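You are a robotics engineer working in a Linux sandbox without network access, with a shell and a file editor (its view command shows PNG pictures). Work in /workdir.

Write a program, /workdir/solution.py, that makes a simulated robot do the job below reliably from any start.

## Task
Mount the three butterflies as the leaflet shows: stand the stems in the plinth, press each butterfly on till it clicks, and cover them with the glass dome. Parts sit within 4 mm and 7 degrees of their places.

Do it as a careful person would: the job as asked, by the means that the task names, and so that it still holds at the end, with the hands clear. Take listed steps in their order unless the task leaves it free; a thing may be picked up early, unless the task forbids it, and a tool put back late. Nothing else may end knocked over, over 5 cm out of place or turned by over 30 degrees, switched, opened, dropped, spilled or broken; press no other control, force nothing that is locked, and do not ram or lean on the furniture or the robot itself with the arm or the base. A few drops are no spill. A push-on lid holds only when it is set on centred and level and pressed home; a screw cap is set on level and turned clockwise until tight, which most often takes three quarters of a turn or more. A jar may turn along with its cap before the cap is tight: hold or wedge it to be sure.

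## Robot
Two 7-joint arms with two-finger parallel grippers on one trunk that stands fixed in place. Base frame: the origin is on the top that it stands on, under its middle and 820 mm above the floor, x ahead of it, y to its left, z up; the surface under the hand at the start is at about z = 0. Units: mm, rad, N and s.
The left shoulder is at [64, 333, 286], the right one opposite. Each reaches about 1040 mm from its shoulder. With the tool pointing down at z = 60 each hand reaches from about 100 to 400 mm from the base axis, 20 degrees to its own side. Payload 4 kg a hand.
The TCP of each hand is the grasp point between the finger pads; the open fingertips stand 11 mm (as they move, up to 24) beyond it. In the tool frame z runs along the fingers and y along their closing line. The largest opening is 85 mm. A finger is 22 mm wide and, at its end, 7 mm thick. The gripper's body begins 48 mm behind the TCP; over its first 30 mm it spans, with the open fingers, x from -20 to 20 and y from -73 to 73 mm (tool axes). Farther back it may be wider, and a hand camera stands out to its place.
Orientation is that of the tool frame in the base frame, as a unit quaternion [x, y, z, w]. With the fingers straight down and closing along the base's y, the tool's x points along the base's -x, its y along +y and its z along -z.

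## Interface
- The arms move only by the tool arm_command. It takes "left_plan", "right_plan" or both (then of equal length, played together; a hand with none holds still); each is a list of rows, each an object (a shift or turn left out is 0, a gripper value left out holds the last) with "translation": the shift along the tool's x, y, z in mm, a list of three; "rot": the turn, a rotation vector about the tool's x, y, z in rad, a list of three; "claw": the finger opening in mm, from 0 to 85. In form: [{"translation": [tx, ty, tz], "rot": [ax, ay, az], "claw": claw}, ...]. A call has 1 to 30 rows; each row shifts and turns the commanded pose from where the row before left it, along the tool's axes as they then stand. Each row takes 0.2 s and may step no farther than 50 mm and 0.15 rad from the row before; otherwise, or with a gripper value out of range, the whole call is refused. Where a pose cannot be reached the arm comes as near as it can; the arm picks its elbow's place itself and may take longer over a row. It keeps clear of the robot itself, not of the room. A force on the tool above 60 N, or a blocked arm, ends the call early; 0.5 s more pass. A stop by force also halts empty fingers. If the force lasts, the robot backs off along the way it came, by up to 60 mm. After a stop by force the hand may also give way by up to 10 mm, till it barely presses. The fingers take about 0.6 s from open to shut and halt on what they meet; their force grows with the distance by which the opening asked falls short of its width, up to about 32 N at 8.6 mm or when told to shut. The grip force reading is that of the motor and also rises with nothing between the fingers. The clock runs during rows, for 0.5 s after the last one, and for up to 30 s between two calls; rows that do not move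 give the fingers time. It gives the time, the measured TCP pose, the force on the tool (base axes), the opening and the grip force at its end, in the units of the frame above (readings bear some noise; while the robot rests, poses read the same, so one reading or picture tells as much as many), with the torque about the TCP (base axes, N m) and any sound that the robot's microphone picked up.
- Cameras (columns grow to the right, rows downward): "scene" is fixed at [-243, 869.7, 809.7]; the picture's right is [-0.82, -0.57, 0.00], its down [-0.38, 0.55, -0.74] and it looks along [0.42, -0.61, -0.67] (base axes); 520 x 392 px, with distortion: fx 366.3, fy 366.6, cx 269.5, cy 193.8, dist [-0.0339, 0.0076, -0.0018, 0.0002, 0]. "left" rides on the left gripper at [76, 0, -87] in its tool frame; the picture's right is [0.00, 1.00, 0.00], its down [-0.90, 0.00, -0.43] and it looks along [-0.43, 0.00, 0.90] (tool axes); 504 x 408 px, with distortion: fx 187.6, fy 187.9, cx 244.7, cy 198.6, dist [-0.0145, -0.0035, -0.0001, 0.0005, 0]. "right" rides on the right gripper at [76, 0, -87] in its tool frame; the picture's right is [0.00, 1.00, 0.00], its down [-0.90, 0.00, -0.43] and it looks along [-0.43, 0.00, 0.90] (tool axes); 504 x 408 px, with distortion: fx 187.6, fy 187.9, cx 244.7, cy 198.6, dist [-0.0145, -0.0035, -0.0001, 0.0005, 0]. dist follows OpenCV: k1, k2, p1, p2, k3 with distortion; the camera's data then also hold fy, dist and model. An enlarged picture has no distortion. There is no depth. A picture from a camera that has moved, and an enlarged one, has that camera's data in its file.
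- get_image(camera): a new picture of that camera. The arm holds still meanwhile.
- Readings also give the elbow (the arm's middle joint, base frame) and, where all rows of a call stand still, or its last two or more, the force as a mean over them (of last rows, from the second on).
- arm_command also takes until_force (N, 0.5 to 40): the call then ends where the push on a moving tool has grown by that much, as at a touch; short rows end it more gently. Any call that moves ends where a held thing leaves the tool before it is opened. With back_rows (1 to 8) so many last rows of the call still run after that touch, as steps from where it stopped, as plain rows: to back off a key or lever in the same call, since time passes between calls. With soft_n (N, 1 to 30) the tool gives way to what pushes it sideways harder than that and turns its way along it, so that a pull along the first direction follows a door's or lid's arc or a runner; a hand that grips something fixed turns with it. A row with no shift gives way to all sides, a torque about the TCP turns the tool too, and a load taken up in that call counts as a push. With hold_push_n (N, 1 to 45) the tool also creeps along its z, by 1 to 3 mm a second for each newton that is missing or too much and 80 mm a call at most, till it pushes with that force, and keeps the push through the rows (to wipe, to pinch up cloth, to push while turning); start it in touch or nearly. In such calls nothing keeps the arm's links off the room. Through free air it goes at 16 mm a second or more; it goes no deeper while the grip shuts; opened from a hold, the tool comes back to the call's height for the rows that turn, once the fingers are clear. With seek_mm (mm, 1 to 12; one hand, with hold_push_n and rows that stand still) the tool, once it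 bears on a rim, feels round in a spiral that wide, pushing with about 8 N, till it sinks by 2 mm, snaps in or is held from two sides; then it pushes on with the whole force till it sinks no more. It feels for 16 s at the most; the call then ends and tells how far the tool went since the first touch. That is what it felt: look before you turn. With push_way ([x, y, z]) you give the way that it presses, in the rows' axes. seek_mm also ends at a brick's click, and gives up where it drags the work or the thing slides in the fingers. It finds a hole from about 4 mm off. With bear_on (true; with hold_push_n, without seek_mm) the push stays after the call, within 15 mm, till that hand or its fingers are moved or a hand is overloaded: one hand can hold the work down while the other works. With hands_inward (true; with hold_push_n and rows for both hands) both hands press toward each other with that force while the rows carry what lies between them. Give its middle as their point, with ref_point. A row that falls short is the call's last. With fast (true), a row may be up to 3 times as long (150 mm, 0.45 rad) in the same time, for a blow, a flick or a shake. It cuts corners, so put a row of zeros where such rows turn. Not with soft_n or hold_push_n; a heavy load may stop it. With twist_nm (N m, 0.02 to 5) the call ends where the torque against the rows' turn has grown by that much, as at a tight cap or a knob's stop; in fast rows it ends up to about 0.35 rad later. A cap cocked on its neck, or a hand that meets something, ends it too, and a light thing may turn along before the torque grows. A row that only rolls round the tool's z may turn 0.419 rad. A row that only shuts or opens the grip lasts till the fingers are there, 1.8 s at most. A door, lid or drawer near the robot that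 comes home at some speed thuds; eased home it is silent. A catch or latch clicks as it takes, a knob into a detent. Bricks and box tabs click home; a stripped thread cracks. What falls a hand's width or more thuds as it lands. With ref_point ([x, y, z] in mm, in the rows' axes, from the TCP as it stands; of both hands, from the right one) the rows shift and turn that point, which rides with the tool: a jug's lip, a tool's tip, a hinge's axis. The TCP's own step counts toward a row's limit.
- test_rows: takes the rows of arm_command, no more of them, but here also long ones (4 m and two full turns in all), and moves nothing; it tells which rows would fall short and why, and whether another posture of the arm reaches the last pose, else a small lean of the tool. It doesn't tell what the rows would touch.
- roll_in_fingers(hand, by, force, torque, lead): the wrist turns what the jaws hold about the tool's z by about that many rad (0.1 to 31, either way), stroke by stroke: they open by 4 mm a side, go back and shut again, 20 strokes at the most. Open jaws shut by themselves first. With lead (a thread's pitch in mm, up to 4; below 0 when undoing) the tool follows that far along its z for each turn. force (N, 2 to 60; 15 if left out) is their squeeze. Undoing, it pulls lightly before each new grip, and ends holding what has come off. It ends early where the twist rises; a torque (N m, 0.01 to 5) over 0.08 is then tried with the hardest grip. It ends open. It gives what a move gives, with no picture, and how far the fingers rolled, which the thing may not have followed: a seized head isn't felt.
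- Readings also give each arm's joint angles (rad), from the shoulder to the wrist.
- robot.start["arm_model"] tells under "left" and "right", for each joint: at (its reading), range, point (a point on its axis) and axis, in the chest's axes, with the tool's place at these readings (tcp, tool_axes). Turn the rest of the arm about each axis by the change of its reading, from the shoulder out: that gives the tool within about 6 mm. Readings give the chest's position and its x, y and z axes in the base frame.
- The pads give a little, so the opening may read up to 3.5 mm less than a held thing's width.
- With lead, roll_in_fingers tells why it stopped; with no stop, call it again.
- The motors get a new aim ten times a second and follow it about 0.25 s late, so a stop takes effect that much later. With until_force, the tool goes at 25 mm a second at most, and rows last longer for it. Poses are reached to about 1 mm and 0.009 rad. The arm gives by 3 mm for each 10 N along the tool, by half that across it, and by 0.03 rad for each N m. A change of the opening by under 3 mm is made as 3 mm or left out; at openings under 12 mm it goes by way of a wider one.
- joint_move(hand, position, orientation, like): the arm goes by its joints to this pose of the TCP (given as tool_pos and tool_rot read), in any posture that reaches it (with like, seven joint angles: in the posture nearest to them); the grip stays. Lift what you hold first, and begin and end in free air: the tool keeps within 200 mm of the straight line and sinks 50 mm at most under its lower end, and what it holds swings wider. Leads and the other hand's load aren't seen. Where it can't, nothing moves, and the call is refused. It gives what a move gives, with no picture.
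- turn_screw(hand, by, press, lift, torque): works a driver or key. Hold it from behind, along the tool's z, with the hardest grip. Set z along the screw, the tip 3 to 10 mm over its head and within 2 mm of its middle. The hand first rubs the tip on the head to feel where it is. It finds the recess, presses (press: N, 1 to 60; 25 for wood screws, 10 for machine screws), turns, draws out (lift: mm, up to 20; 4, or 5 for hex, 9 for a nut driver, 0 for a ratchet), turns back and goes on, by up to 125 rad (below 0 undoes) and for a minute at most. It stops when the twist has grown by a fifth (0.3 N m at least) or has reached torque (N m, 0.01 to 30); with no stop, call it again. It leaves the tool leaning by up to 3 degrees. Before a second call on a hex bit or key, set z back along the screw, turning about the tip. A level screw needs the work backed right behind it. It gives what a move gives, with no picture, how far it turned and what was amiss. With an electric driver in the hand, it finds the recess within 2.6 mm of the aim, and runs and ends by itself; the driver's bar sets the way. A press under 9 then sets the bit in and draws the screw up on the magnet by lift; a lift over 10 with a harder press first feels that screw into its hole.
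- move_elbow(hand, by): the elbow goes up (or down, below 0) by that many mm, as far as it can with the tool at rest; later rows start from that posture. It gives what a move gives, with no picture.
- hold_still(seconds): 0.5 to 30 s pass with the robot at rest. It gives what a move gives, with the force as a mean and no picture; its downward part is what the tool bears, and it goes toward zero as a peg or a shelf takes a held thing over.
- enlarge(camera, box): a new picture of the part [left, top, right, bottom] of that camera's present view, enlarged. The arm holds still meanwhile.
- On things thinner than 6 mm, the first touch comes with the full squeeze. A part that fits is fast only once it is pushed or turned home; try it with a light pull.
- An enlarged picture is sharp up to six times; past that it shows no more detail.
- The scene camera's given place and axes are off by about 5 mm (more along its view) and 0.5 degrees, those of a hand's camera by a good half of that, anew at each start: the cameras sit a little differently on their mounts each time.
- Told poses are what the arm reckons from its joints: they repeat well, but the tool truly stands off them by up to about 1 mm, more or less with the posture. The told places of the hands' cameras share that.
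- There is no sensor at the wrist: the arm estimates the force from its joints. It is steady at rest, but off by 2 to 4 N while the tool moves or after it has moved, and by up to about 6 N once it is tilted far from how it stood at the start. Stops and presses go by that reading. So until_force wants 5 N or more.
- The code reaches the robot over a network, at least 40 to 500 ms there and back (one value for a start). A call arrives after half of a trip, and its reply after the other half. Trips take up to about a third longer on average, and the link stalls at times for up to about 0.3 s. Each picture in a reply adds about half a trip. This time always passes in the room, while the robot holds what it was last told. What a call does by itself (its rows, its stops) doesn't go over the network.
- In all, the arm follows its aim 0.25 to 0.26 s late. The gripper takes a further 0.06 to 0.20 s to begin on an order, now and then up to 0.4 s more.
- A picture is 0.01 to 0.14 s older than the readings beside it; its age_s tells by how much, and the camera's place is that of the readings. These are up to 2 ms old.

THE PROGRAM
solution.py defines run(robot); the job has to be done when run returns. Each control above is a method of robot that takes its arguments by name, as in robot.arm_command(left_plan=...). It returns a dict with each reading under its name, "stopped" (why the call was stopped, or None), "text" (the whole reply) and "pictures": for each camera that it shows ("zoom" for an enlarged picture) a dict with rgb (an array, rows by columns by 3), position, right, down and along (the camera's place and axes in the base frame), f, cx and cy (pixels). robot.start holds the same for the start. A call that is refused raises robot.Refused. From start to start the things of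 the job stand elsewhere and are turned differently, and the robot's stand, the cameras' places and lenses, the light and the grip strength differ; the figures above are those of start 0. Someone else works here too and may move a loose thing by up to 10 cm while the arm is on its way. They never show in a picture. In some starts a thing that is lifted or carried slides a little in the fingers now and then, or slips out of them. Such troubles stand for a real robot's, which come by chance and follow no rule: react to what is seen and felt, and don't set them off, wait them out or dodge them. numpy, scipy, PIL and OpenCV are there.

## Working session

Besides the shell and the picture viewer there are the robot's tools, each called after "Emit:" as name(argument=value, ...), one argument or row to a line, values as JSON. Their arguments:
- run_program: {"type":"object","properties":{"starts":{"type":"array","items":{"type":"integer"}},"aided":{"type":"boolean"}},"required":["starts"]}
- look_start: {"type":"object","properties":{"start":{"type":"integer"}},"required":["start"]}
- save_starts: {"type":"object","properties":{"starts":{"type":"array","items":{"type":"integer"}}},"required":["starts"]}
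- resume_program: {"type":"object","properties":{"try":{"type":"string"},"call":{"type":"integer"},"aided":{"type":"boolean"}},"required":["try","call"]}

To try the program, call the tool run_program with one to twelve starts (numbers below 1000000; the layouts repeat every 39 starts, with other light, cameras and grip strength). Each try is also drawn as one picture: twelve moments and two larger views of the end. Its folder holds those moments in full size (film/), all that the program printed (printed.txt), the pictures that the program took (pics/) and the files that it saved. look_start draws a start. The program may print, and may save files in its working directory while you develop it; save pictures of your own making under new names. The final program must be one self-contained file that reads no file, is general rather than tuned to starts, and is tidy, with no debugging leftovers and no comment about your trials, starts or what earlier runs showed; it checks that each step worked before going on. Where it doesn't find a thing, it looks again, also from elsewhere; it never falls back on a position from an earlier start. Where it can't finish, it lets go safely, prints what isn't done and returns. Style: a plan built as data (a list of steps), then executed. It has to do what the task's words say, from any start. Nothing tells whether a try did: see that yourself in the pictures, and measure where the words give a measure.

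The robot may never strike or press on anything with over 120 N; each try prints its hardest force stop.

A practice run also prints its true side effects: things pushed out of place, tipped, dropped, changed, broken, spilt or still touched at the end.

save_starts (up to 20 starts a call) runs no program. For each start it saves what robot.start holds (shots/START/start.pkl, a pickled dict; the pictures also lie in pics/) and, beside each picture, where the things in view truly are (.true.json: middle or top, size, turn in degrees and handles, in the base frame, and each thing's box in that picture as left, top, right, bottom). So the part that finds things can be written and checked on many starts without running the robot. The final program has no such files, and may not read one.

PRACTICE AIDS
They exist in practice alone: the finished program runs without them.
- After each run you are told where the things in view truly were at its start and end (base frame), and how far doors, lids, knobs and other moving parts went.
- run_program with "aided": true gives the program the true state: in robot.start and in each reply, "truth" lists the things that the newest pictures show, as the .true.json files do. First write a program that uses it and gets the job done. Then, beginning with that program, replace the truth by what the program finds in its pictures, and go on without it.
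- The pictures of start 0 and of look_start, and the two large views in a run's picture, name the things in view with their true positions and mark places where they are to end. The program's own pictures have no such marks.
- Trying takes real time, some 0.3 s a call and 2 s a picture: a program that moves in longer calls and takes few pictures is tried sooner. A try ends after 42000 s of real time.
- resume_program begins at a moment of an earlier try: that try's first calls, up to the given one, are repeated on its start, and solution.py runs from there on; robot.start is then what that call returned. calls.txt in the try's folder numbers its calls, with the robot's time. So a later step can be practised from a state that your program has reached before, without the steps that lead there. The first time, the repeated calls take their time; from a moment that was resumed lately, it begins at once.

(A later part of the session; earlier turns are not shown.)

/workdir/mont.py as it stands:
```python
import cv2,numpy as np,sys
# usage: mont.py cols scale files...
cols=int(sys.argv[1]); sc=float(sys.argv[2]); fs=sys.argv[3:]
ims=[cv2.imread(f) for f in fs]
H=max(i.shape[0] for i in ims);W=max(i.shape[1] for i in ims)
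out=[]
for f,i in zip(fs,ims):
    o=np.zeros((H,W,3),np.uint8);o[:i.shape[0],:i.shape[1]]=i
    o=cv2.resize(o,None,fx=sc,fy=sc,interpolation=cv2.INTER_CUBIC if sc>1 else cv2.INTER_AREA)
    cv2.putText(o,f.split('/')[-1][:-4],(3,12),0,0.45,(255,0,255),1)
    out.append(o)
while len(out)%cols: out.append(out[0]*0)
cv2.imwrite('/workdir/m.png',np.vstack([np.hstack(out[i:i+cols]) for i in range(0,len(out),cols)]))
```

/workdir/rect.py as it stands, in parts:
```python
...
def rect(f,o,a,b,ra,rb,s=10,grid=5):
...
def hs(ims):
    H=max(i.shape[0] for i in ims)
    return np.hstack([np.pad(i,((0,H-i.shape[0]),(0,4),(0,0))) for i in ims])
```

Emit:
resume_program(
  try="runs/008_start26",
  call=54,
  aided=true,
)

```text
start 26: the program ran to its end; ended at 140 s after 48 calls; force stops 0; side effects: none; picture: runs/011_start26/film.png
truly, at the start (base frame, mm): long brass stem middle [315.0, -203.0, 65.0], turned -90.0 degrees; medium brass stem middle [239.0, -203.0, 50.0], turned -90.0 degrees; short brass stem middle [277.0, -203.0, 35.0], turned -90.0 degrees; glass dome middle [307.0, -76.0, 98.0], turned -120.0 degrees; blue enamel butterfly middle [213.0, -421.0, 38.0], turned -90.0 degrees; orange enamel butterfly middle [297.0, -421.0, 38.0], turned -90.0 degrees; yellow enamel butterfly middle [255.0, -421.0, 38.0], turned -90.0 degrees; nail lamp plug middle [618.0, -150.0, 260.0], turned -90.0 degrees; wax warmer plug middle [618.0, 50.0, 260.0], turned -90.0 degrees; perfume bottle middle [539.0, -533.0, 515.0], turned -92.0 degrees; make-up lamp switch middle [618.0, -240.0, 375.0], turned to 50.0 degrees (shut 0.0, open 50.0); perfume bottle middle [543.0, -467.0, 517.0], turned -98.0 degrees; battery charger plug middle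 [618.0, -505.0, 260.0], turned -90.0 degrees; oil diffuser plug middle [618.0, -640.0, 260.0], turned -90.0 degrees; curling wand plug middle [618.0, -440.0, 260.0], turned -90.0 degrees; ring box middle [550.0, -371.0, 497.0], turned -88.0 degrees
truly, at the end (base frame, mm): long brass stem middle [294.0, -306.0, 67.0], turned -91.0 degrees; medium brass stem middle [265.0, -289.0, 52.0], turned -90.0 degrees; short brass stem middle [264.0, -324.0, 37.0], turned -90.0 degrees; glass dome middle [274.0, -307.0, 114.0], turned -120.0 degrees; blue enamel butterfly middle [213.0, -421.0, 38.0], turned -90.0 degrees; orange enamel butterfly middle [265.0, -289.0, 101.0], turned -90.0 degrees; yellow enamel butterfly middle [255.0, -421.0, 38.0], turned -90.0 degrees; display plinth middle [275.0, -306.0, 21.0], turned -90.0 degrees; butterfly parts board middle [275.0, -250.0, 13.0], turned -90.0 degrees; nail lamp button middle [505.0, -275.0, 109.0], slid to -0.0 (shut 0.0, open 3.0); roller heater lid middle [484.0, 215.0, 102.0], turned to -0.0 degrees (shut 0.0, open 95.0); wax warmer plug middle [618.0, 50.0, 260.0], turned -90.0 degrees; wax heat dial middle [387.0, -10.0, 40.0], turned to 0.0 degrees (shut 0.0, open 140.0); roller heater switch middle [415.0, 140.0, 28.0], turned to -0.0 degrees (shut 0.0, open 50.0); curling wand switch middle [235.0, -530.0, 44.0], turned to -0.0 degrees (shut 0.0, open 50.0); hair dryer middle [295.0, 230.0, 36.0], turned -90.0 degrees
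truly, parts that move: make-up lamp switch turns from 0 (shut) to 50 (open) degrees: 50 at the start, 50 to 50 on the way, 50 at the end; nail lamp button slides from 0 (shut) to 3 (open) mm: -0 at the start, -0 to -0 on the way, -0 at the end; sprung minus contact slides from 0 (shut) to 4 (open) mm: -0 at the start, -0 to -0 on the way, -0 at the end; oil diffuser lid turns from 0 (shut) to 100 (open) degrees: -0 at the start, -0 to -0 on the way, -0 at the end; wax heat dial turns from 0 (shut) to 140 (open) degrees: 0 at the start, 0 to 0 on the way, 0 at the end; ring box lid turns from 0 (shut) to 115 (open) degrees: -0 at the start, -0 to -0 on the way, -0 at the end; curling wand switch turns from 0 (shut) to 50 (open) degrees: -0 at the start, -0 to -0 on the way, -0 at the end; roller heater lid turns from 0 (shut) to 95 (open) degrees: -0 at the start, -0 to -0 on the way, -0 at the end
.5] F [-0.1, 3.3, 12.3] gap 4.8 34.9 |  | ['heard: snap']
['chest position: [0.1, -0.0, 285.9]', 'chest axes: [[1.0, 0.0, 0.0001], [0.0, 1.0, -0.0001], [-0.0001, 0.0001, 1.0]]', 'head pan, tilt: [-0.387, 1.058]', 'heard: snap'] ['stopped', 'text', 't', 'left_tool_pos', 'left_tool_rot', 'left_wrist_force', 'left_mean force', 'left_wrist_torque', 'left_finger_gap', 'left_grasp_force', 'left_elbow', 'right_tool_pos', 'right_tool_rot', 'right_wrist_force', 'right_mean force', 'right_wrist_torque', 'right_finger_gap', 'right_grasp_force', 'right_elbow', 'chest position', 'chest axes', 'head pan, tilt', 'heard', 'truth', 'pictures']
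   T orange enamel butterfly [266.0, -289.0, 101.0] -90.0 1 [79.0, 123.0] [46.0, 12.0, 44.0]
   T medium brass stem [265.0, -289.0, 51.0] -90.0 2 [14.0, 89.0] [13.0, 13.0, 75.0]
rest [265.8, -280.7, 116.5] F [-0.1, 3.2, 12.2] gap 4.8 34.9 |  | []
open [265.1, -279.3, 116.6] F [0.2, 1.0, -0.2] gap 24.0 0.0 |  | []
   T orange enamel butterfly [265.0, -289.0, 101.0] -90.0 0 [79.0, 123.0] [46.0, 12.0, 44.0]
   T medium brass stem [265.0, -289.0, 52.0] -90.0 0 [14.0, 89.0] [13.0, 13.0, 75.0]
knob [306.9, -76.5, 179.4] F [1.8, -0.5, 0.8] gap 85.1 0.0 |  | []
shut [308.0, -75.8, 183.3] F [2.7, -1.2, 9.6] gap 23.5 37.5 |  | []
rest [307.9, -75.8, 183.3] F [2.7, -1.3, 9.9] gap 23.5 37.8 |  | []
lift [306.2, -75.2, 198.8] F [0.1, 1.0, -1.8] gap 23.5 37.0 |  | []
rest [306.2, -75.4, 198.8] F [0.1, 1.0, -1.9] gap 23.5 37.5 |  | []
over [275.9, -305.0, 349.7] F [1.1, -0.1, -3.2] gap 23.5 38.5 |  | []
   T glass dome [275.0, -305.0, 264.0] -120.0 0 [174.0, 353.0] [111.0, 111.0, 179.0]
near [273.9, -306.7, 219.9] F [-0.8, 1.3, -2.3] gap 23.5 38.1 |  | []
   T glass dome [273.0, -307.0, 134.0] -120.0 0 [45.0, 224.0] [111.0, 111.0, 179.0]
down [274.6, -306.9, 199.9] F [-1.6, -0.2, -2.5] gap 23.5 37.9 | stopped in row 9 (right hand): the force on the tool changed by as muc | []
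open [273.8, -306.4, 199.6] F [-1.7, 0.1, -0.7] gap 59.6 0.1 |  | []
   T glass dome [274.0, -307.0, 114.0] -120.0 0 [24.0, 203.0] [111.0, 111.0, 179.0]
   T long brass stem [294.0, -306.0, 67.0] -91.0 4 [14.0, 119.0] [13.0, 13.0, 105.0]
   T medium brass stem [265.0, -289.0, 52.0] -90.0 0 [14.0, 89.0] [13.0, 13.0, 75.0]
   T short brass stem [264.0, -324.0, 37.0] -90.0 0 [14.0, 59.0] [13.0, 13.0, 45.0]
   T orange enamel butterfly [265.0, -289.0, 101.0] -90.0 0 [79.0, 123.0] [46.0, 12.0, 44.0]
   T display plinth [275.0, -306.0, 21.0] -90.0 0 [8.0, 34.0] [128.0, 128.0, 26.0]
```

```bash
cd /workdir; d=$(ls -d runs/* | tail -1); cut -c1-200 $d/printed.txt | head -24; cd $d/pics; python3 /workdir/mont.py 4 0.8 $(ls *.png | tail -13 | head -12)
```

```text
up [275.3, -330.1, 260.3] F [0.3, -0.1, -0.2] gap 29.9 0.1 |  | []
pre [297.5, -397.1, 96.8] F [-1.0, 0.4, -0.3] gap 24.0 0.1 |  | []
at [296.5, -412.7, 53.3] F [0.0, 0.7, 0.0] gap 24.0 0.1 |  | []
shut [296.5, -412.5, 53.9] F [-0.1, 0.9, 0.1] gap 4.8 35.0 |  | []
lift [296.2, -412.3, 74.1] F [-0.6, -0.1, -2.6] gap 4.8 35.3 |  | []
   T orange enamel butterfly [296.0, -421.0, 58.0] -90.0 0 [36.0, 80.0] [46.0, 12.0, 44.0]
hover [264.2, -278.6, 130.6] F [-0.3, 0.3, -0.4] gap 4.8 35.0 |  | []
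obs [362.4, -407.3, 181.8] F [1.6, 0.0, 0.9] gap 85.1 0.0 |  | []
   T orange enamel butterfly [265.0, -288.0, 115.0] -90.0 0 [93.0, 137.0] [46.0, 12.0, 44.0]
   T medium brass stem [264.0, -288.0, 52.0] -90.0 0 [14.0, 89.0] [13.0, 13.0, 75.0]
down [264.4, -279.5, 118.1] F [0.2, 2.3, 2.0] gap 4.8 34.5 | stopped in row 10 (left hand): the force on the tool changed by as muc | []
   T orange enamel butterfly [265.0, -288.0, 102.0] -90.0 0 [80.0, 124.0] [46.0, 12.0, 44.0]
   T medium brass stem [264.0, -288.0, 51.0] -90.0 0 [14.0, 89.0] [13.0, 13.0, 75.0]
press4 [264.6, -279.1, 117.9] F [0.2, 2.3, 3.9] gap 4.8 35.3 |  | []
press8 [265.0, -279.9, 117.4] F [0.4, 1.8, 7.1] gap 4.8 34.5 |  | []
press12 [265.6, -280.6, 116.5] F [-0.1, 3.3, 12.3] gap 4.8 34.9 |  | ['heard: snap']
['chest position: [0.1, -0.0, 285.9]', 'chest axes: [[1.0, 0.0, 0.0001], [0.0, 1.0, -0.0001], [-0.0001, 0.0001, 1.0]]', 'head pan, tilt: [-0.387, 1.058]', 'heard: snap'] ['stopped', 'text', 't', 'left
   T orange enamel butterfly [266.0, -289.0, 101.0] -90.0 1 [79.0, 123.0] [46.0, 12.0, 44.0]
   T medium brass stem [265.0, -289.0, 51.0] -90.0 2 [14.0, 89.0] [13.0, 13.0, 75.0]
rest [265.8, -280.7, 116.5] F [-0.1, 3.2, 12.2] gap 4.8 34.9 |  | []
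open [265.1, -279.3, 116.6] F [0.2, 1.0, -0.2] gap 24.0 0.0 |  | []
   T orange enamel butterfly [265.0, -289.0, 101.0] -90.0 0 [79.0, 123.0] [46.0, 12.0, 44.0]
   T medium brass stem [265.0, -289.0, 52.0] -90.0 0 [14.0, 89.0] [13.0, 13.0, 75.0]
knob [306.9, -76.5, 179.4] F [1.8, -0.5, 0.8] gap 85.1 0.0 |  | []
```

View /workdir/m.png

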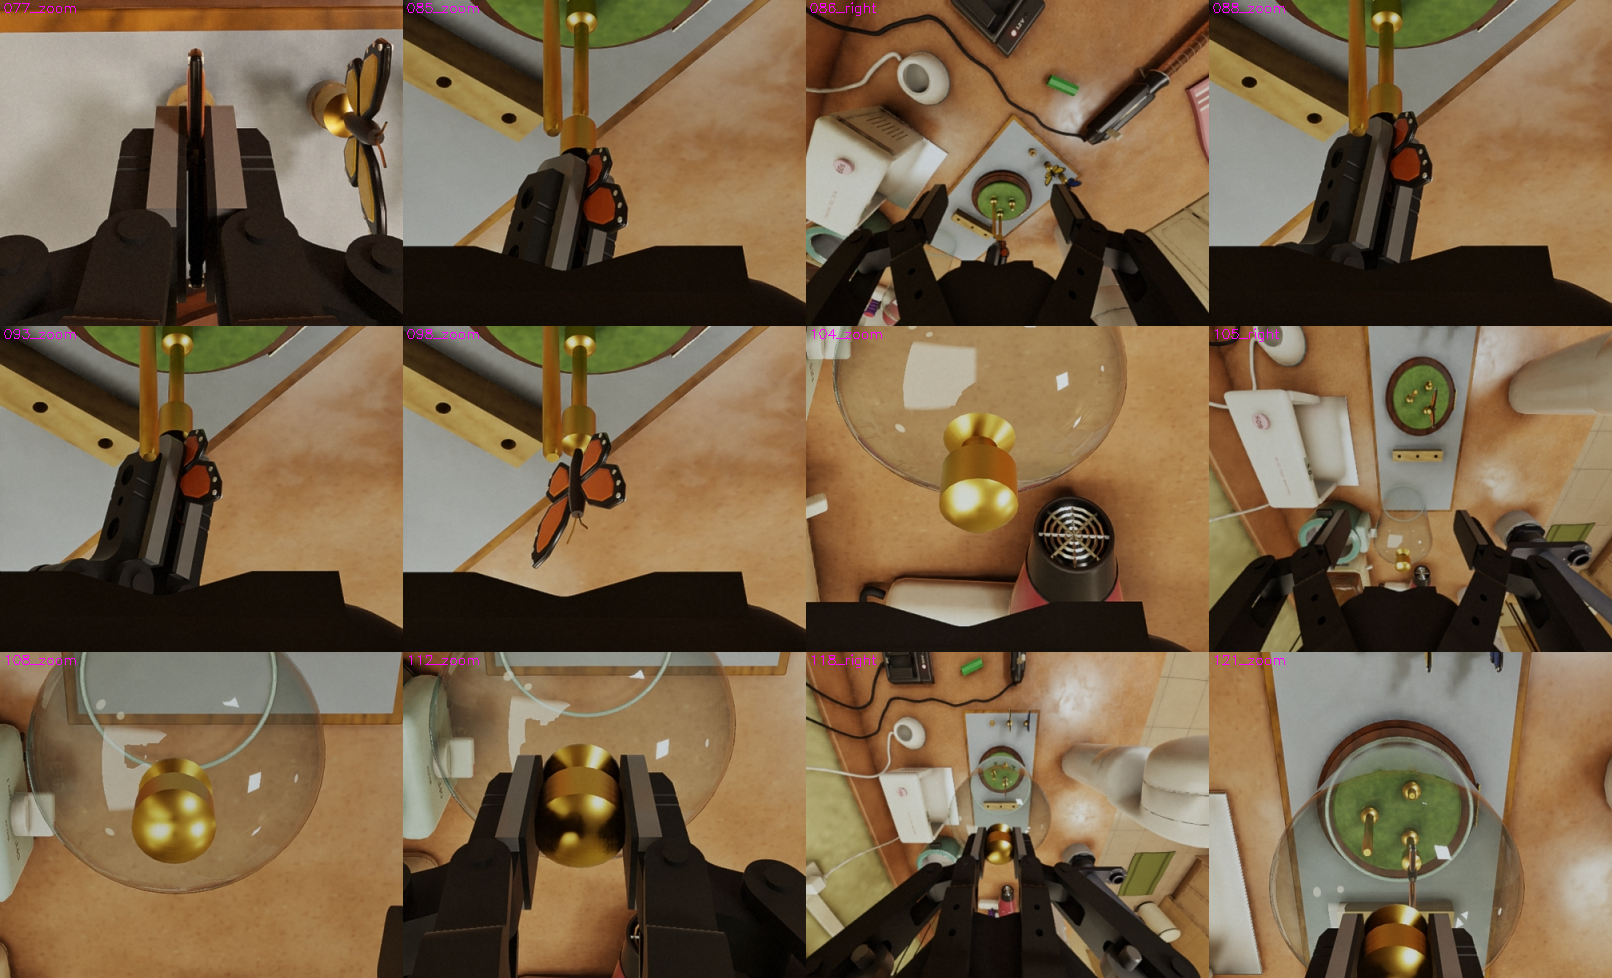

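```bash
cd /workdir; python3 -c "
from rect import *
p='runs/011_start26/pics/'
ims=[rect(p+'104_zoom.png',[307,-76,8],None,[0,0,1],(-20,20),(130,195),11),rect('runs/007_start3/pics/027_zoom.png',[229,-84,8],None,[0,0,1],(-70,70),(-40,190),3.2,10),rect('runs/004_start0/pics/008_zoom.png',[297,-421,8],None,[0,0,1],(-14,14),(-20,36),12),rect(p+'121_zoom.png',[273.5,-306.7,45],[1,0,0],[0,1,0],(-66,66),(-66,66),5,10)]
cv2.imwrite('m.png',hs(ims))
ims=[rect('runs/007_start3/pics/014_zoom.png',[253.6,-421,16],[0,1,0],[0,0,1],(-28,28),(-2,48),17),rect('runs/007_start3/pics/016_zoom.png',[295.6,-421,16],[0,1,0],[0,0,1],(-28,28),(-2,48),17)]
cv2.imwrite('m2.png',hs(ims))
"
```

```text
(no output)
```

View /workdir/m.png

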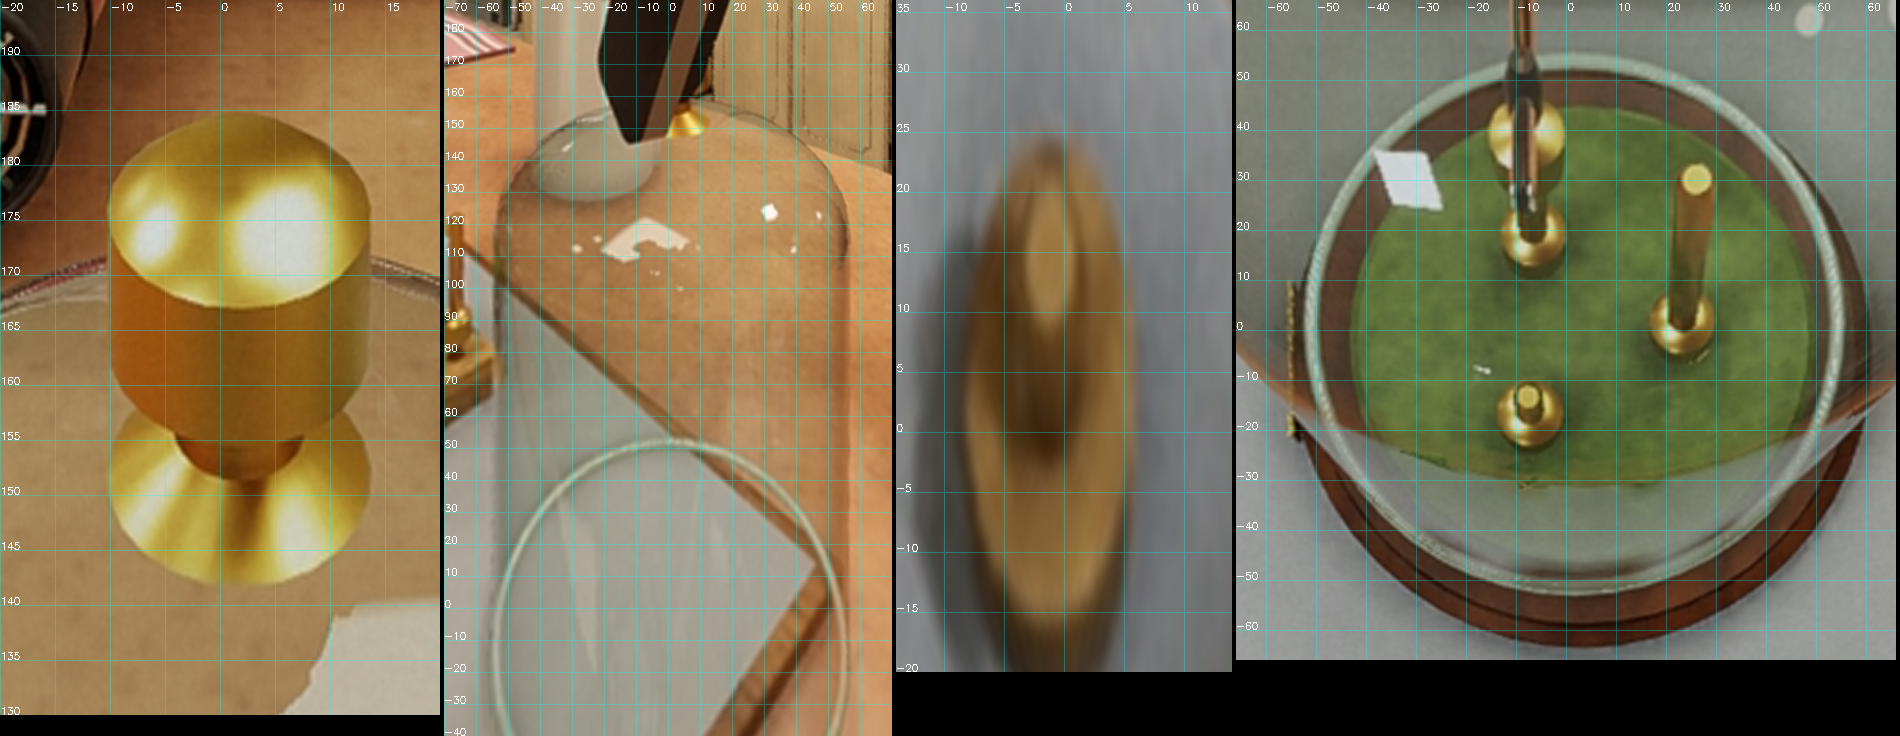

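View /workdir/m2.png

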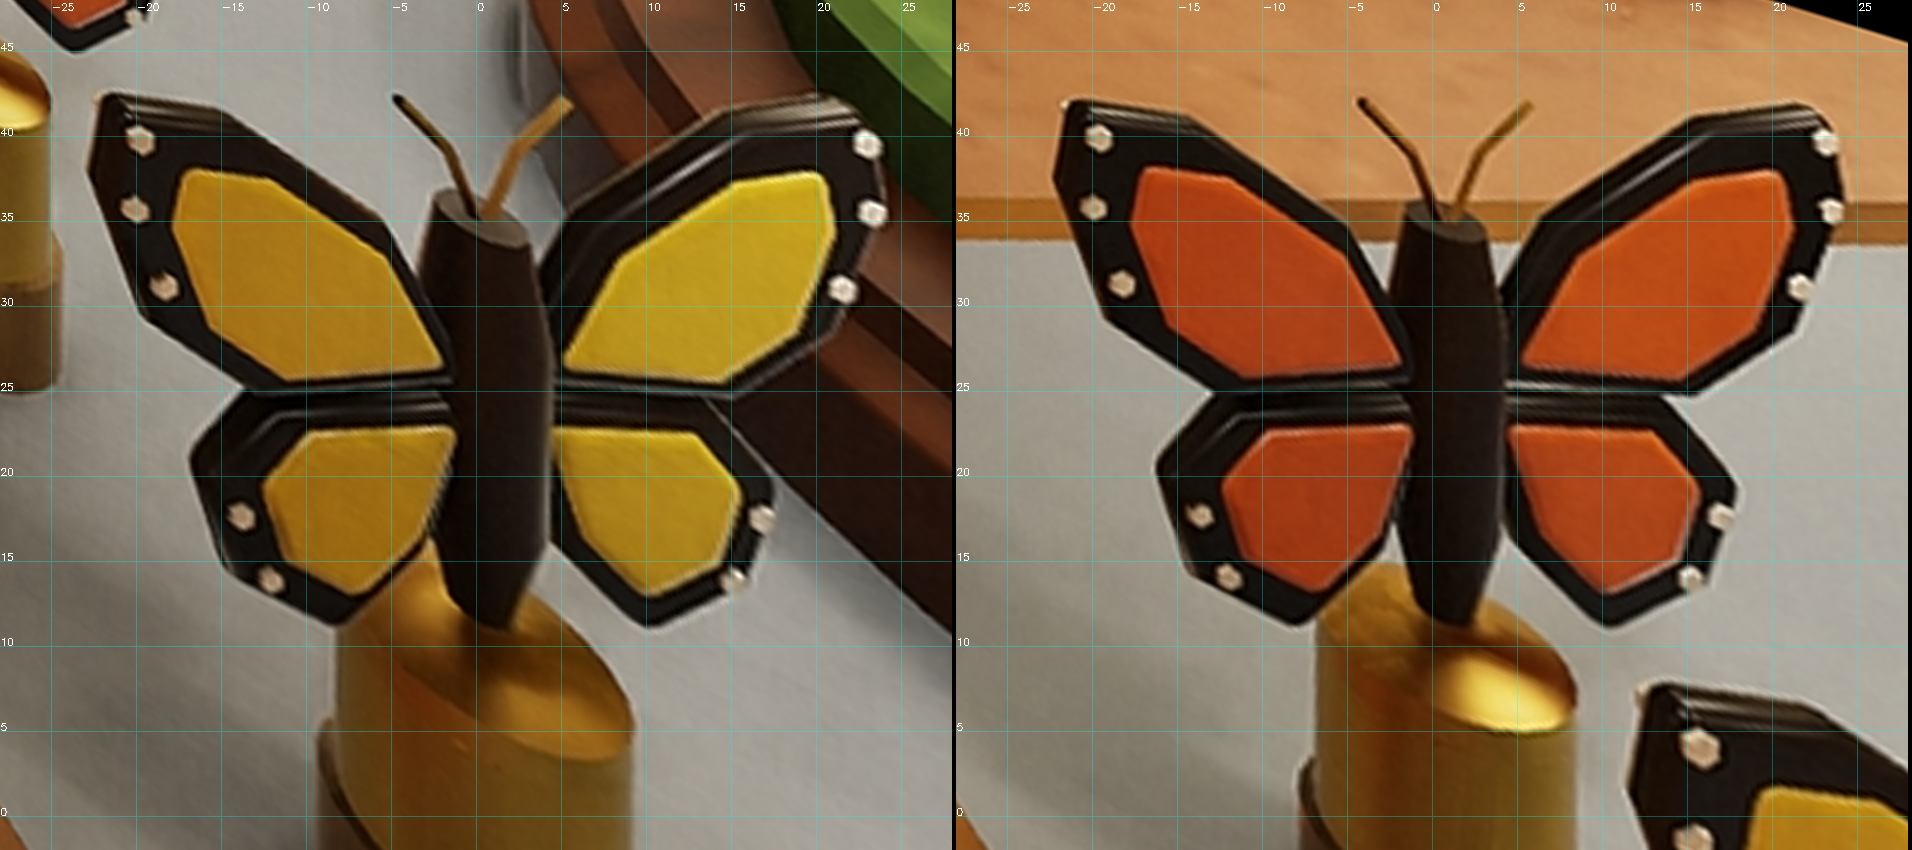

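```bash
mkdir -p /workdir/src; cd /workdir/src; cat > 10_geometry.py <<'E'
"""Mount three enamel butterflies on brass stems in a plinth and cover them with a glass dome.

Every thing is found by fitting its outline to the pictures of the two hand cameras.  One hand
carries a part while the other watches it from the side.  Lengths are in mm, and poses are
4 x 4 matrices in the base frame.
"""
from dataclasses import dataclass, field, replace
from itertools import product

import cv2
import numpy as np
from numpy.linalg import inv, norm
from scipy.spatial.transform import Rotation


class Setback(Exception):
    """A step did not work out; it may be tried again after a fresh look."""


# ------------------------------------------------------------------------------------ geometry

UP = np.array([0.0, 0.0, 1.0])


def shift(*offset):
    pose = np.eye(4)
    pose[:3, 3] = np.hstack(offset)
    return pose


def spin(vector):
    pose = np.eye(4)
    pose[:3, :3] = Rotation.from_rotvec(vector).as_matrix()
    return pose


def turn(axis, degrees):
    return spin(np.radians(degrees) * np.eye(3)["xyz".index(axis)])


def rotvec(pose):
    return Rotation.from_matrix(pose[:3, :3]).as_rotvec()


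def carry(pose, points):
    """Points moved by a pose, or by each of a stack of poses."""
    return points @ np.swapaxes(pose[..., :3, :3], -1, -2) + pose[..., None, :3, 3]


def unit(vectors):
    return vectors / np.maximum(norm(vectors, axis=-1, keepdims=True), 1e-9)


def dot(a, b):
    return (a * b).sum(-1)


def swing(a, b):
    """The rotation vector of the shortest turn from direction a to direction b."""
    axis = np.cross(a, b)
    return unit(axis) * np.arctan2(norm(axis), a @ b)


def tilt(pose):
    return np.degrees(norm(swing(UP, pose[:3, 2])))


def about(point, motion):
    """The motion, made round a point instead of the origin."""
    return shift(point) @ motion @ shift(-point)


def line(start, goal, stride=10.0, extra_turns=0):
    """Poses from start to goal: straight, with z swung the short way and rolled as needed."""
    tip = swing(start[:3, 2], goal[:3, 2])
    roll = rotvec(inv(spin(tip) @ start) @ goal)[2] + 2 * np.pi * extra_turns
    way = goal[:3, 3] - start[:3, 3]
    count = int(np.ceil(max(norm(way) / stride, (norm(tip) + abs(roll)) * 300 / stride, 1)))
    share = np.arange(1, count + 1)[:, None] / count
    poses = np.tile(np.eye(4), (count, 1, 1))
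    poses[:, :3, :3] = (Rotation.from_rotvec(share * tip).as_matrix() @ start[:3, :3]
                        @ Rotation.from_rotvec(share * roll * UP).as_matrix())
    poses[:, :3, 3] = start[:3, 3] + share * way
    return poses


@dataclass
class Solid:
    """A box, or a cylinder along z, centred on its frame."""
    frame: np.ndarray
    half: np.ndarray
    is_round: bool = False
    is_clear: bool = False

    def moved(self, pose):
        return replace(self, frame=pose @ self.frame)

    def local(self, points):
        return (points - self.frame[:3, 3]) @ self.frame[:3, :3]

    def distance(self, points):
        x, y, z = np.abs(self.local(points)).T
        if self.is_round:
            x, y = np.sqrt(x * x + y * y), 0.0 * y
        x, y, z = x - self.half[0], y - self.half[1], z - self.half[2]
        outside = np.sqrt(np.maximum(x, 0) ** 2 + np.maximum(y, 0) ** 2 + np.maximum(z, 0) ** 2)
        return outside + np.minimum(np.maximum(np.maximum(x, y), z), 0)

    def hides(self, points, eye, margin):
        """Whether the solid, grown by margin, stands between the eye and each point."""
        origin, half = self.local(eye), self.half + margin
        ray = self.local(points) - origin + 1e-9
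        a, b = (-half - origin) / ray, (half - origin) / ray
        enter, leave = np.minimum(a, b).max(1), np.maximum(a, b).min(1)
        if self.is_round:
            square = dot(ray[:, :2], ray[:, :2])
            nearest = -(ray[:, :2] @ origin[:2]) / square
            chord = nearest ** 2 - (origin[:2] @ origin[:2] - half[0] ** 2) / square
            chord = np.sqrt(np.maximum(chord, 0))
            enter, leave = np.maximum(enter, nearest - chord), np.minimum(leave, nearest + chord)
        return (enter < leave) & (enter < 1) & (leave > 0)

    def skin(self, spacing):
        """Points spread over the surface."""
        axes = [np.linspace(-h, h, int(np.ceil(2 * h / spacing)) + 1) for h in self.half]
        grid = np.array(list(product(*axes)))
        grid = grid[(np.abs(grid) > self.half - 1e-6).any(1)]
        if self.is_round:
            grid[:, :2] = unit(grid[:, :2]) * np.abs(grid[:, :2]).max(1, keepdims=True)
        return carry(self.frame, grid)


def box(*spans):
    spans = np.array(spans, float)
    return Solid(shift(spans.mean(1)), np.ptp(spans, axis=1) / 2)


def cylinder(radius, bottom, top, x=0.0, y=0.0, is_clear=False):
    half = np.array([radius, radius, (top - bottom) / 2])
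    return Solid(shift(x, y, (bottom + top) / 2), half, True, is_clear)


def rod(a, b, radius):
    frame = shift(a) @ spin(swing(UP, unit(b - a)))
    return cylinder(radius, -radius / 2, norm(b - a) + radius / 2).moved(frame)


E
cat > 20_shapes.py <<'E'
# -------------------------------------------------------------------------------------- shapes
# An edge sample is a row: point, tangent, the side on which the outside lies, the way its face
# looks (the last two are zero where they do not matter), and the radius of a rounded edge.

def strand(corners, radius=0.0, facing=(0, 0, 0), rim_of=None, spacing=1.5):
    """Edge samples along a polyline; with rim_of it is the rim of a plate with that normal."""
    corners = np.array(corners, float)
    lengths = np.r_[0, np.cumsum(norm(np.diff(corners, axis=0), axis=1))]
    count = max(2, int(lengths[-1] / spacing))
    along = (np.arange(count) + 0.5) * lengths[-1] / count
    points = np.stack([np.interp(along, lengths, c) for c in corners.T], 1)
    tangents = unit(np.diff(corners, axis=0))[np.searchsorted(lengths, along) - 1]
    outside = np.cross(tangents, rim_of) if rim_of else 0 * points
    rest = np.c_[outside, np.tile(np.r_[facing, radius], (count, 1))]
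    return np.vstack([np.c_[points, side * tangents, rest] for side in ((1, -1) if radius else (1,))])


def ring(size, z, x=0.0, y=0.0, **options):
    angles = np.linspace(0, 2 * np.pi, 97)
    corners = np.c_[x + size * np.cos(angles), y + size * np.sin(angles), np.full(97, z)]
    return strand(corners, **options)


def shaft(radius, bottom, top, **options):
    return strand([(0, 0, bottom), (0, 0, top)], radius, **options)


@dataclass(eq=False)
class Shape:
    solids: list
    edges: np.ndarray
    length: float = 0.0
    grip: tuple = ()      # height of the place to grip, its depth between the pads, its width
    hub: tuple = ()       # the thick piece by which it is taken when it lies: top, width


def stem_shape(length):
    depth = 4.5 if length < 60 else 11.0
    edges = [shaft(3, 2, 20), shaft(6.5, 22, 31, spacing=1.0), shaft(3, 33, length - 2),
             ring(6.5, 22), ring(6.5, 31), ring(2, length, spacing=1.0), ring(2, 0, spacing=1.0)]
    return Shape([cylinder(3, 2, length - 2), cylinder(2, 0, length), cylinder(6.5, 22, 31)],
                 np.vstack(edges), length, (length - 1 - depth, depth, 6.0), (34.0, 13.0))


WING_RIM = [(3.9, 19.4), (9.3, 14.8), (14.3, 17.2), (15.7, 22.1), (12.6, 26.3), (13.6, 28.2),
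            (19.3, 32.1), (21.8, 39.8), (20.6, 42.8), (15.4, 42.3), (6.4, 36.5), (4.3, 32.5)]
ENAMELS = [[(3.6, 29.6), (12.8, 29.0), (17.2, 32.1), (19.4, 38.1), (18.5, 41.3), (13.6, 40.7), (6.9, 36.0)],
           [(3.0, 26.2), (4.6, 19.9), (8.6, 16.4), (12.6, 18.4), (14.0, 22.5), (11.4, 25.9)]]


def butterfly_shape():
    """The socket stands on the origin; the wings spread along y, alike on both faces."""
    edges = [shaft(6.25, 0, 12, spacing=0.8), ring(6.25, 0, spacing=1.0), ring(6.25, 12)]
    for side in (1, -1):
        edges.append(strand([(0, side * y, z) for y, z in WING_RIM], 1.2, rim_of=(side, 0, 0)))
        for face, enamel in product((1, -1), ENAMELS):
            edges.append(strand([(1.6 * face, side * y, z) for y, z in enamel + enamel[:1]], facing=(face, 0, 0)))
    solids = [cylinder(6.25, 0, 12), cylinder(2.5, 12, 37),
              box((-1.6, 1.6), (-23, 23), (27, 44)), box((-1.6, 1.6), (-17, 17), (13.5, 27))]
    return Shape(solids, np.vstack(edges), 44.0, (27.0, 8.0, 5.0), (12.3, 12.5))


def dome_shape():
    edges = [ring(54, 1.5, radius=1.5, spacing=5), shaft(12, 163, 175, spacing=1.0),
             ring(12, 175), ring(12, 163), ring(12, 151)]
    solids = [cylinder(55.5, 0, 138, is_clear=True), cylinder(42, 138, 152, is_clear=True),
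              cylinder(12, 163, 175), cylinder(6.5, 152, 179)]
    return Shape(solids, np.vstack(edges), 179.0, (169.0, 9.0, 24.0))


# The plinth's x runs from its nameplate to its back, so y is to the left as the leaflet is read.
HOLES = {"back": (21.0, 0.0), "front left": (-10.5, 18.2), "front right": (-10.5, -18.2)}
FELT_TOP, HOLE_DEPTH, DOME_LEDGE, SOCKET_DEPTH = 26.0, 20.0, 16.0, 10.0
BOARD_TOP = 8.0
RACK_FLOOR, PEG_TOP = 12.0, 16.0


def plinth_shape():
    edges = [ring(size, FELT_TOP, *hole, spacing=1.2) for hole in HOLES.values() for size in (3.5, 5.75)]
    edges += [ring(48.5, FELT_TOP - 1.5, spacing=3), ring(48.5, DOME_LEDGE, spacing=6), ring(64, 0, spacing=6)]
    return Shape([cylinder(64, 0, 12), cylinder(60, 12, DOME_LEDGE), cylinder(48.5, DOME_LEDGE, FELT_TOP - 1.5),
                  cylinder(47, DOME_LEDGE, FELT_TOP)], np.vstack(edges))


def board_shape():
    felt = [(x * 88, y * 193, BOARD_TOP) for x, y in ((1, 1), (1, -1), (-1, -1), (-1, 1), (1, 1))]
    solids = [box((-95, 95), (-200, 200), (0, BOARD_TOP)), box((-50, 54), (37, 57), (0, 28))]
    solids += [cylinder(size, 0, top, x, -171) for x in (-62, -20, 22) for size, top in ((7, PEG_TOP), (2.5, 25))]
    return Shape(solids, strand(felt, spacing=5))


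BUTTERFLY = butterfly_shape()
SHAPES = {"plinth": plinth_shape(), "board": board_shape(), "dome": dome_shape(),
          "long stem": stem_shape(105), "medium stem": stem_shape(75), "short stem": stem_shape(45),
          "blue butterfly": BUTTERFLY, "orange butterfly": BUTTERFLY, "yellow butterfly": BUTTERFLY}

# Space to keep out of, in the board's frame: the wall, its shelf, and the salon's things all round.
KEEP_OUT = [box((335, 900), (-900, 1200), (0, 1200)), box((200, 400), (-600, -30), (420, 640)),
            box((145, 400), (-900, 1200), (0, 120)), box((108, 400), (160, 330), (0, 85)),
            box((-90, 400), (-900, -235), (0, 55)), box((30, 400), (-900, -410), (0, 200)),
            box((-60, 400), (375, 1200), (0, 110)), box((-110, 400), (580, 1200), (0, 290))]
TABLE_AND_POST = [box((-400, 900), (-1200, 1200), (-200, 0)), box((-160, 55), (-60, 60), (0, 1000))]


@dataclass(eq=False)
class Body:
    name: str
    pose: np.ndarray

    @property
    def shape(self):
        return SHAPES[self.name]

    def solids(self):
        return [solid.moved(self.pose) for solid in self.shape.solids]

    def at(self, height):
        """The point at that height on its axis."""
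        return self.pose[:3, 3] + height * self.pose[:3, 2]


def fingertip(gap):
    """How far the fingertips stand beyond the TCP; the linkage swings them out as they shut."""
    return np.sqrt(57.5 ** 2 - (gap / 2 - 5.7) ** 2) - 33.0


def gripper(gap):
    """The fingers, their linkage, the palm and the camera, in the tool frame."""
    tip, inner = fingertip(gap), gap / 2
    solids = [box((-22, 22), (-38, 38), (-80, -63)), cylinder(42, -150, -80), box((30, 95), (-22, 22), (-135, -92))]
    for side in (1, -1):
        for width, (y0, y1), span in ((11, (0, 7), (tip - 37.5, tip)), (7.5, (7, 14), (tip - 40, tip - 5)),
                                      (14, (0, 18), (tip - 52, tip - 36))):
            solids.append(box((-width, width), (side * (inner + y0), side * (inner + y1)), span))
        for width, a, b in ((19.5, (13.2, -77.5), (inner + 7.5, tip - 44.5)),
                            (14, (inner + 7.5, tip - 44.5), (inner + 25.5, tip - 51)),
                            (11, (inner + 25.5, tip - 51), (56 + gap / 14, -63 - gap / 3.5)),
                            (11, (30.6, -83.5), (56 + gap / 14, -63 - gap / 3.5))):
            a, b = np.array([0, side * a[0], a[1]]), np.array([0, side * b[0], b[1]])
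            link = box((-width, width), (-6.5, 6.5), (-6, norm(b - a) + 6))
            solids.append(link.moved(shift(a) @ spin(swing(UP, unit(b - a)))))
    return solids


E
cd /workdir; cat > dev_collect0.py <<'E'
DOWN=turn('y',180)
def tp(az,lean=0): return turn('z',az-180)@turn('y',lean)@DOWN
class Q:
    def __init__(s,robot): s.r=robot; s.st=robot.start; s.log=[]
    def pose(s,h):
        T=shift(s.st[h+'_tool_pos']); T[:3,:3]=Rotation.from_quat(s.st[h+'_tool_rot']).as_matrix(); return T
    def go(s,h,G,claw=None,k=0,stride=40):
        A=s.pose(h); P=line(A,G,stride,k); rows=[]
        for B in P:
            D=inv(A)@B; rows.append({'translation':D[:3,3].tolist(),'rot':rotvec(D).tolist()}); A=B
            if claw is not None: rows[-1]['claw']=claw
        for i in range(0,len(rows),30):
            s.st=s.r.arm_command(**{h+'_plan':rows[i:i+30]})
            if s.st['stopped']: print(s.st['stopped'])
        print(h,s.st[h+'_tool_pos'],np.round(s.st[h+'_joint angles'],2),s.st[h+'_elbow'])
    def zoom(s,h,P,half,tag):
        pic=s.r.start['pictures'][h]; T=s.pose(h)
        Ct=np.array([[0,1,0],[-.9032,0,-.4291],[-.4291,0,.9032]]).T
        v=Ct.T@(carry(inv(T),np.array([P],float))[0]-[76,0,-87])
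        u=pic['cx']+pic['f']*v[0]/v[2];w=pic['cy']+pic['f']*v[1]/v[2]
        c=min(204,max(34,pic['f']*half/v[2]));a=c*504/408
        u=np.clip(u,a,504-a);w=np.clip(w,c,408-c)
        r=s.r.enlarge(camera=h,box=[float(u-a),float(w-c),float(u+a),float(w+c)])
        s.log.append(dict(tag=tag,hand=h,pic=r['pictures']['zoom'],poses={g:s.pose(g) for g in ['left','right']},gaps={g:s.st[g+'_finger_gap'] for g in ['left','right']},truth=r.get('truth')))
        return r
def run(robot):
    import pickle
    q=Q(robot)
    q.go('left',shift(310,-40,313)@tp(180)); q.go('right',shift(324,-450,313)@tp(270)); q.go('right',shift(324,-450,313)@tp(0))
    for h in ['left','right']: q.zoom(h,[275,-250,0],999,'wide')
    # the left gripper seen by the right camera
    q.go('right',shift(330,-420,260)@tp(270,-45))
    for az in [180,270]:
        for gap in [6,30]:
            q.go('left',shift(330,-180,250)@tp(az),claw=gap); q.go('left',shift(330,-180,250)@tp(az),claw=gap)
            q.zoom('right',[330,-180,300],90,f'grip{az}_{gap}')
    q.go('left',shift(310,-40,313)@tp(180),claw=85)
    q.go('right',shift(324,-450,313)@tp(0))
    for az,el in [(0,0),(40,0),(-40,-15),(-20,15)]:
        T=shift(197,-398,13)@tp(az,el)@shift(0,0,-95)
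        q.go('right',T); q.zoom('right',[197,-398,13],30,'fly')
    pickle.dump(q.log,open('log.pkl','wb'))
E
cat src/10*.py src/20*.py dev_collect0.py > solution.py
```

```text
(no output)
```

Emit:
run_program(
  starts=[14],
  aided=true,
)

```text
start 14: the program ran to its end; ended at 51 s after 28 calls; force stops 0; side effects: none; picture: runs/012_start14/film.png
truly, at the start (base frame, mm): long brass stem middle [315.0, -203.0, 65.0], turned -90.0 degrees; medium brass stem middle [239.0, -203.0, 50.0], turned -90.0 degrees; short brass stem middle [277.0, -203.0, 35.0], turned -90.0 degrees; glass dome middle [239.0, -108.0, 98.0], turned -58.0 degrees; blue enamel butterfly middle [197.0, -398.0, 13.0], turned 180.0 degrees; orange enamel butterfly middle [297.0, -421.0, 38.0], turned -90.0 degrees; yellow enamel butterfly middle [255.0, -421.0, 38.0], turned -90.0 degrees; wax warmer plug middle [618.0, 50.0, 260.0], turned -90.0 degrees; battery charger plug middle [618.0, -505.0, 260.0], turned -90.0 degrees; oil diffuser plug middle [618.0, -640.0, 260.0], turned -90.0 degrees; nail lamp plug middle [618.0, -150.0, 260.0], turned -90.0 degrees; curling wand plug middle [618.0, -440.0, 260.0], turned -90.0 degrees; lavender oil bottle pump middle [349.0, -715.0, 157.0], slid to -0.0 (shut 0.0, open 14.0); oil diffuser lid middle [490.0, -700.0, 108.0], turned to -0.0 degrees (shut 0.0, open 100.0); make-up lamp switch middle [618.0, -240.0, 375.0], turned to 50.0 degrees (shut 0.0, open 50.0); toothbrush charger plug middle [618.0, -350.0, 260.0], turned -90.0 degrees
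truly, at the end (base frame, mm): long brass stem middle [315.0, -203.0, 65.0], turned -90.0 degrees; medium brass stem middle [239.0, -203.0, 50.0], turned -90.0 degrees; short brass stem middle [277.0, -203.0, 35.0], turned -90.0 degrees; glass dome middle [239.0, -108.0, 98.0], turned -58.0 degrees; blue enamel butterfly middle [197.0, -398.0, 13.0], turned 180.0 degrees; orange enamel butterfly middle [297.0, -421.0, 38.0], turned -90.0 degrees; yellow enamel butterfly middle [255.0, -421.0, 38.0], turned -90.0 degrees; curling wand switch middle [235.0, -530.0, 44.0], turned to -0.0 degrees (shut 0.0, open 50.0); display plinth middle [275.0, -306.0, 21.0], turned -90.0 degrees; butterfly parts board middle [275.0, -250.0, 13.0], turned -90.0 degrees; curling wand middle [240.0, -630.0, 18.0], turned -90.0 degrees; rechargeable cell middle [341.0, -531.0, 8.0], turned -70.0 degrees; wax heat dial middle [387.0, -10.0, 40.0], turned to 0.0 degrees (shut 0.0, open 140.0); curling wand cord middle [500.0, -446.0, 49.0]; battery charger middle [478.0, -540.0, 14.0], turned -90.0 degrees; toothbrush charger middle [510.0, -400.0, 17.0], turned -90.0 degrees
truly, parts that move: lavender oil bottle pump slides from 0 (shut) to 14 (open) mm: -0 at the start, -0 to -0 on the way, -0 at the end; oil diffuser lid turns from 0 (shut) to 100 (open) degrees: -0 at the start, -0 to -0 on the way, -0 at the end; make-up lamp switch turns from 0 (shut) to 50 (open) degrees: 50 at the start, 50 to 50 on the way, 50 at the end; wax heat dial turns from 0 (shut) to 140 (open) degrees: 0 at the start, 0 to 0 on the way, 0 at the end; curling wand switch turns from 0 (shut) to 50 (open) degrees: -0 at the start, -0 to -0 on the way, -0 at the end; nail lamp button slides from 0 (shut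) to 3 (open) mm: -0 at the start, -0 to -0 on the way, -0 at the end
left [310.0, -40.5, 313.0] [ 0.78  0.35 -0.29  1.42  0.1   1.38  2.07] [166.2, 234.0, 681.9]
right [324.2, -450.0, 313.1] [-0.1  -0.04  0.32  1.88  0.02  1.3  -1.16] [42.9, -333.8, 706.0]
right [323.8, -450.4, 313.0] [-0.06 -0.04  0.36  1.88  0.01  1.3   0.42] [43.0, -334.9, 706.1]
right [330.2, -420.4, 260.3] [-0.39  0.44  0.65  1.86 -0.6   1.69 -0.32] [226.9, -406.1, 664.0]
left [329.6, -180.2, 249.9] [ 0.96  0.71 -0.26  1.03  0.17  1.42  1.96] [220.1, 109.1, 606.3]
left [330.3, -179.9, 249.7] [ 0.96  0.7  -0.26  1.05  0.17  1.4   1.95] [219.0, 112.0, 609.0]
left [329.8, -179.5, 250.8] [ 0.96  0.7  -0.26  1.04  0.17  1.42  1.96] [220.1, 110.9, 608.2]
left [330.5, -180.1, 249.7] [ 0.96  0.71 -0.26  1.04  0.16  1.42  1.96] [219.8, 109.9, 607.0]
left [330.2, -180.4, 250.1] [ 1.13  0.69  0.1   1.05 -0.06  1.41  0.52] [178.9, 90.2, 611.0]
left [330.0, -180.2, 249.7] [ 1.13  0.69  0.1   1.05 -0.06  1.41  0.53] [178.1, 89.9, 610.9]
left [330.1, -180.1, 249.8] [ 1.13  0.68  0.1   1.06 -0.07  1.4   0.53] [179.0, 92.2, 612.1]
left [330.1, -180.1, 249.7] [ 1.13  0.68  0.1   1.06 -0.07  1.4   0.53] [179.0, 92.2, 612.1]
left [310.2, -40.0, 314.7] [ 0.8   0.35 -0.25  1.42  0.09  1.38  2.09] [162.9, 232.0, 682.0]
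right [323.9, -450.7, 312.7] [-0.08 -0.04  0.34  1.88  0.02  1.31  0.42] [45.9, -335.1, 706.1]
right [220.1, -405.5, 144.8] [-0.11 -0.04  0.34  2.54  0.01  0.64  0.44] [46.7, -334.0, 706.0]
right [216.0, -404.4, 138.5] [-0.66 -0.01 -0.2   2.54 -0.    0.61  0.61] [53.1, -331.9, 706.9]
right [215.9, -413.4, 104.7] [-0.78  0.31 -0.27  2.4   0.06  0.7  -0.24] [147.2, -423.9, 686.1]
right [204.1, -407.4, 104.8] [-1.26  0.27 -0.82  2.53  0.29  0.55 -0.41] [86.0, -436.0, 692.0]
```

```bash
cd /workdir; d=$(ls -d runs/* | tail -1); ls $d; cd $d/pics; python3 /workdir/mont.py 4 0.9 $(ls *zoom.png)
```

```text
calls.txt
film
film.png
log.pkl
pics
printed.txt
solution.py
```

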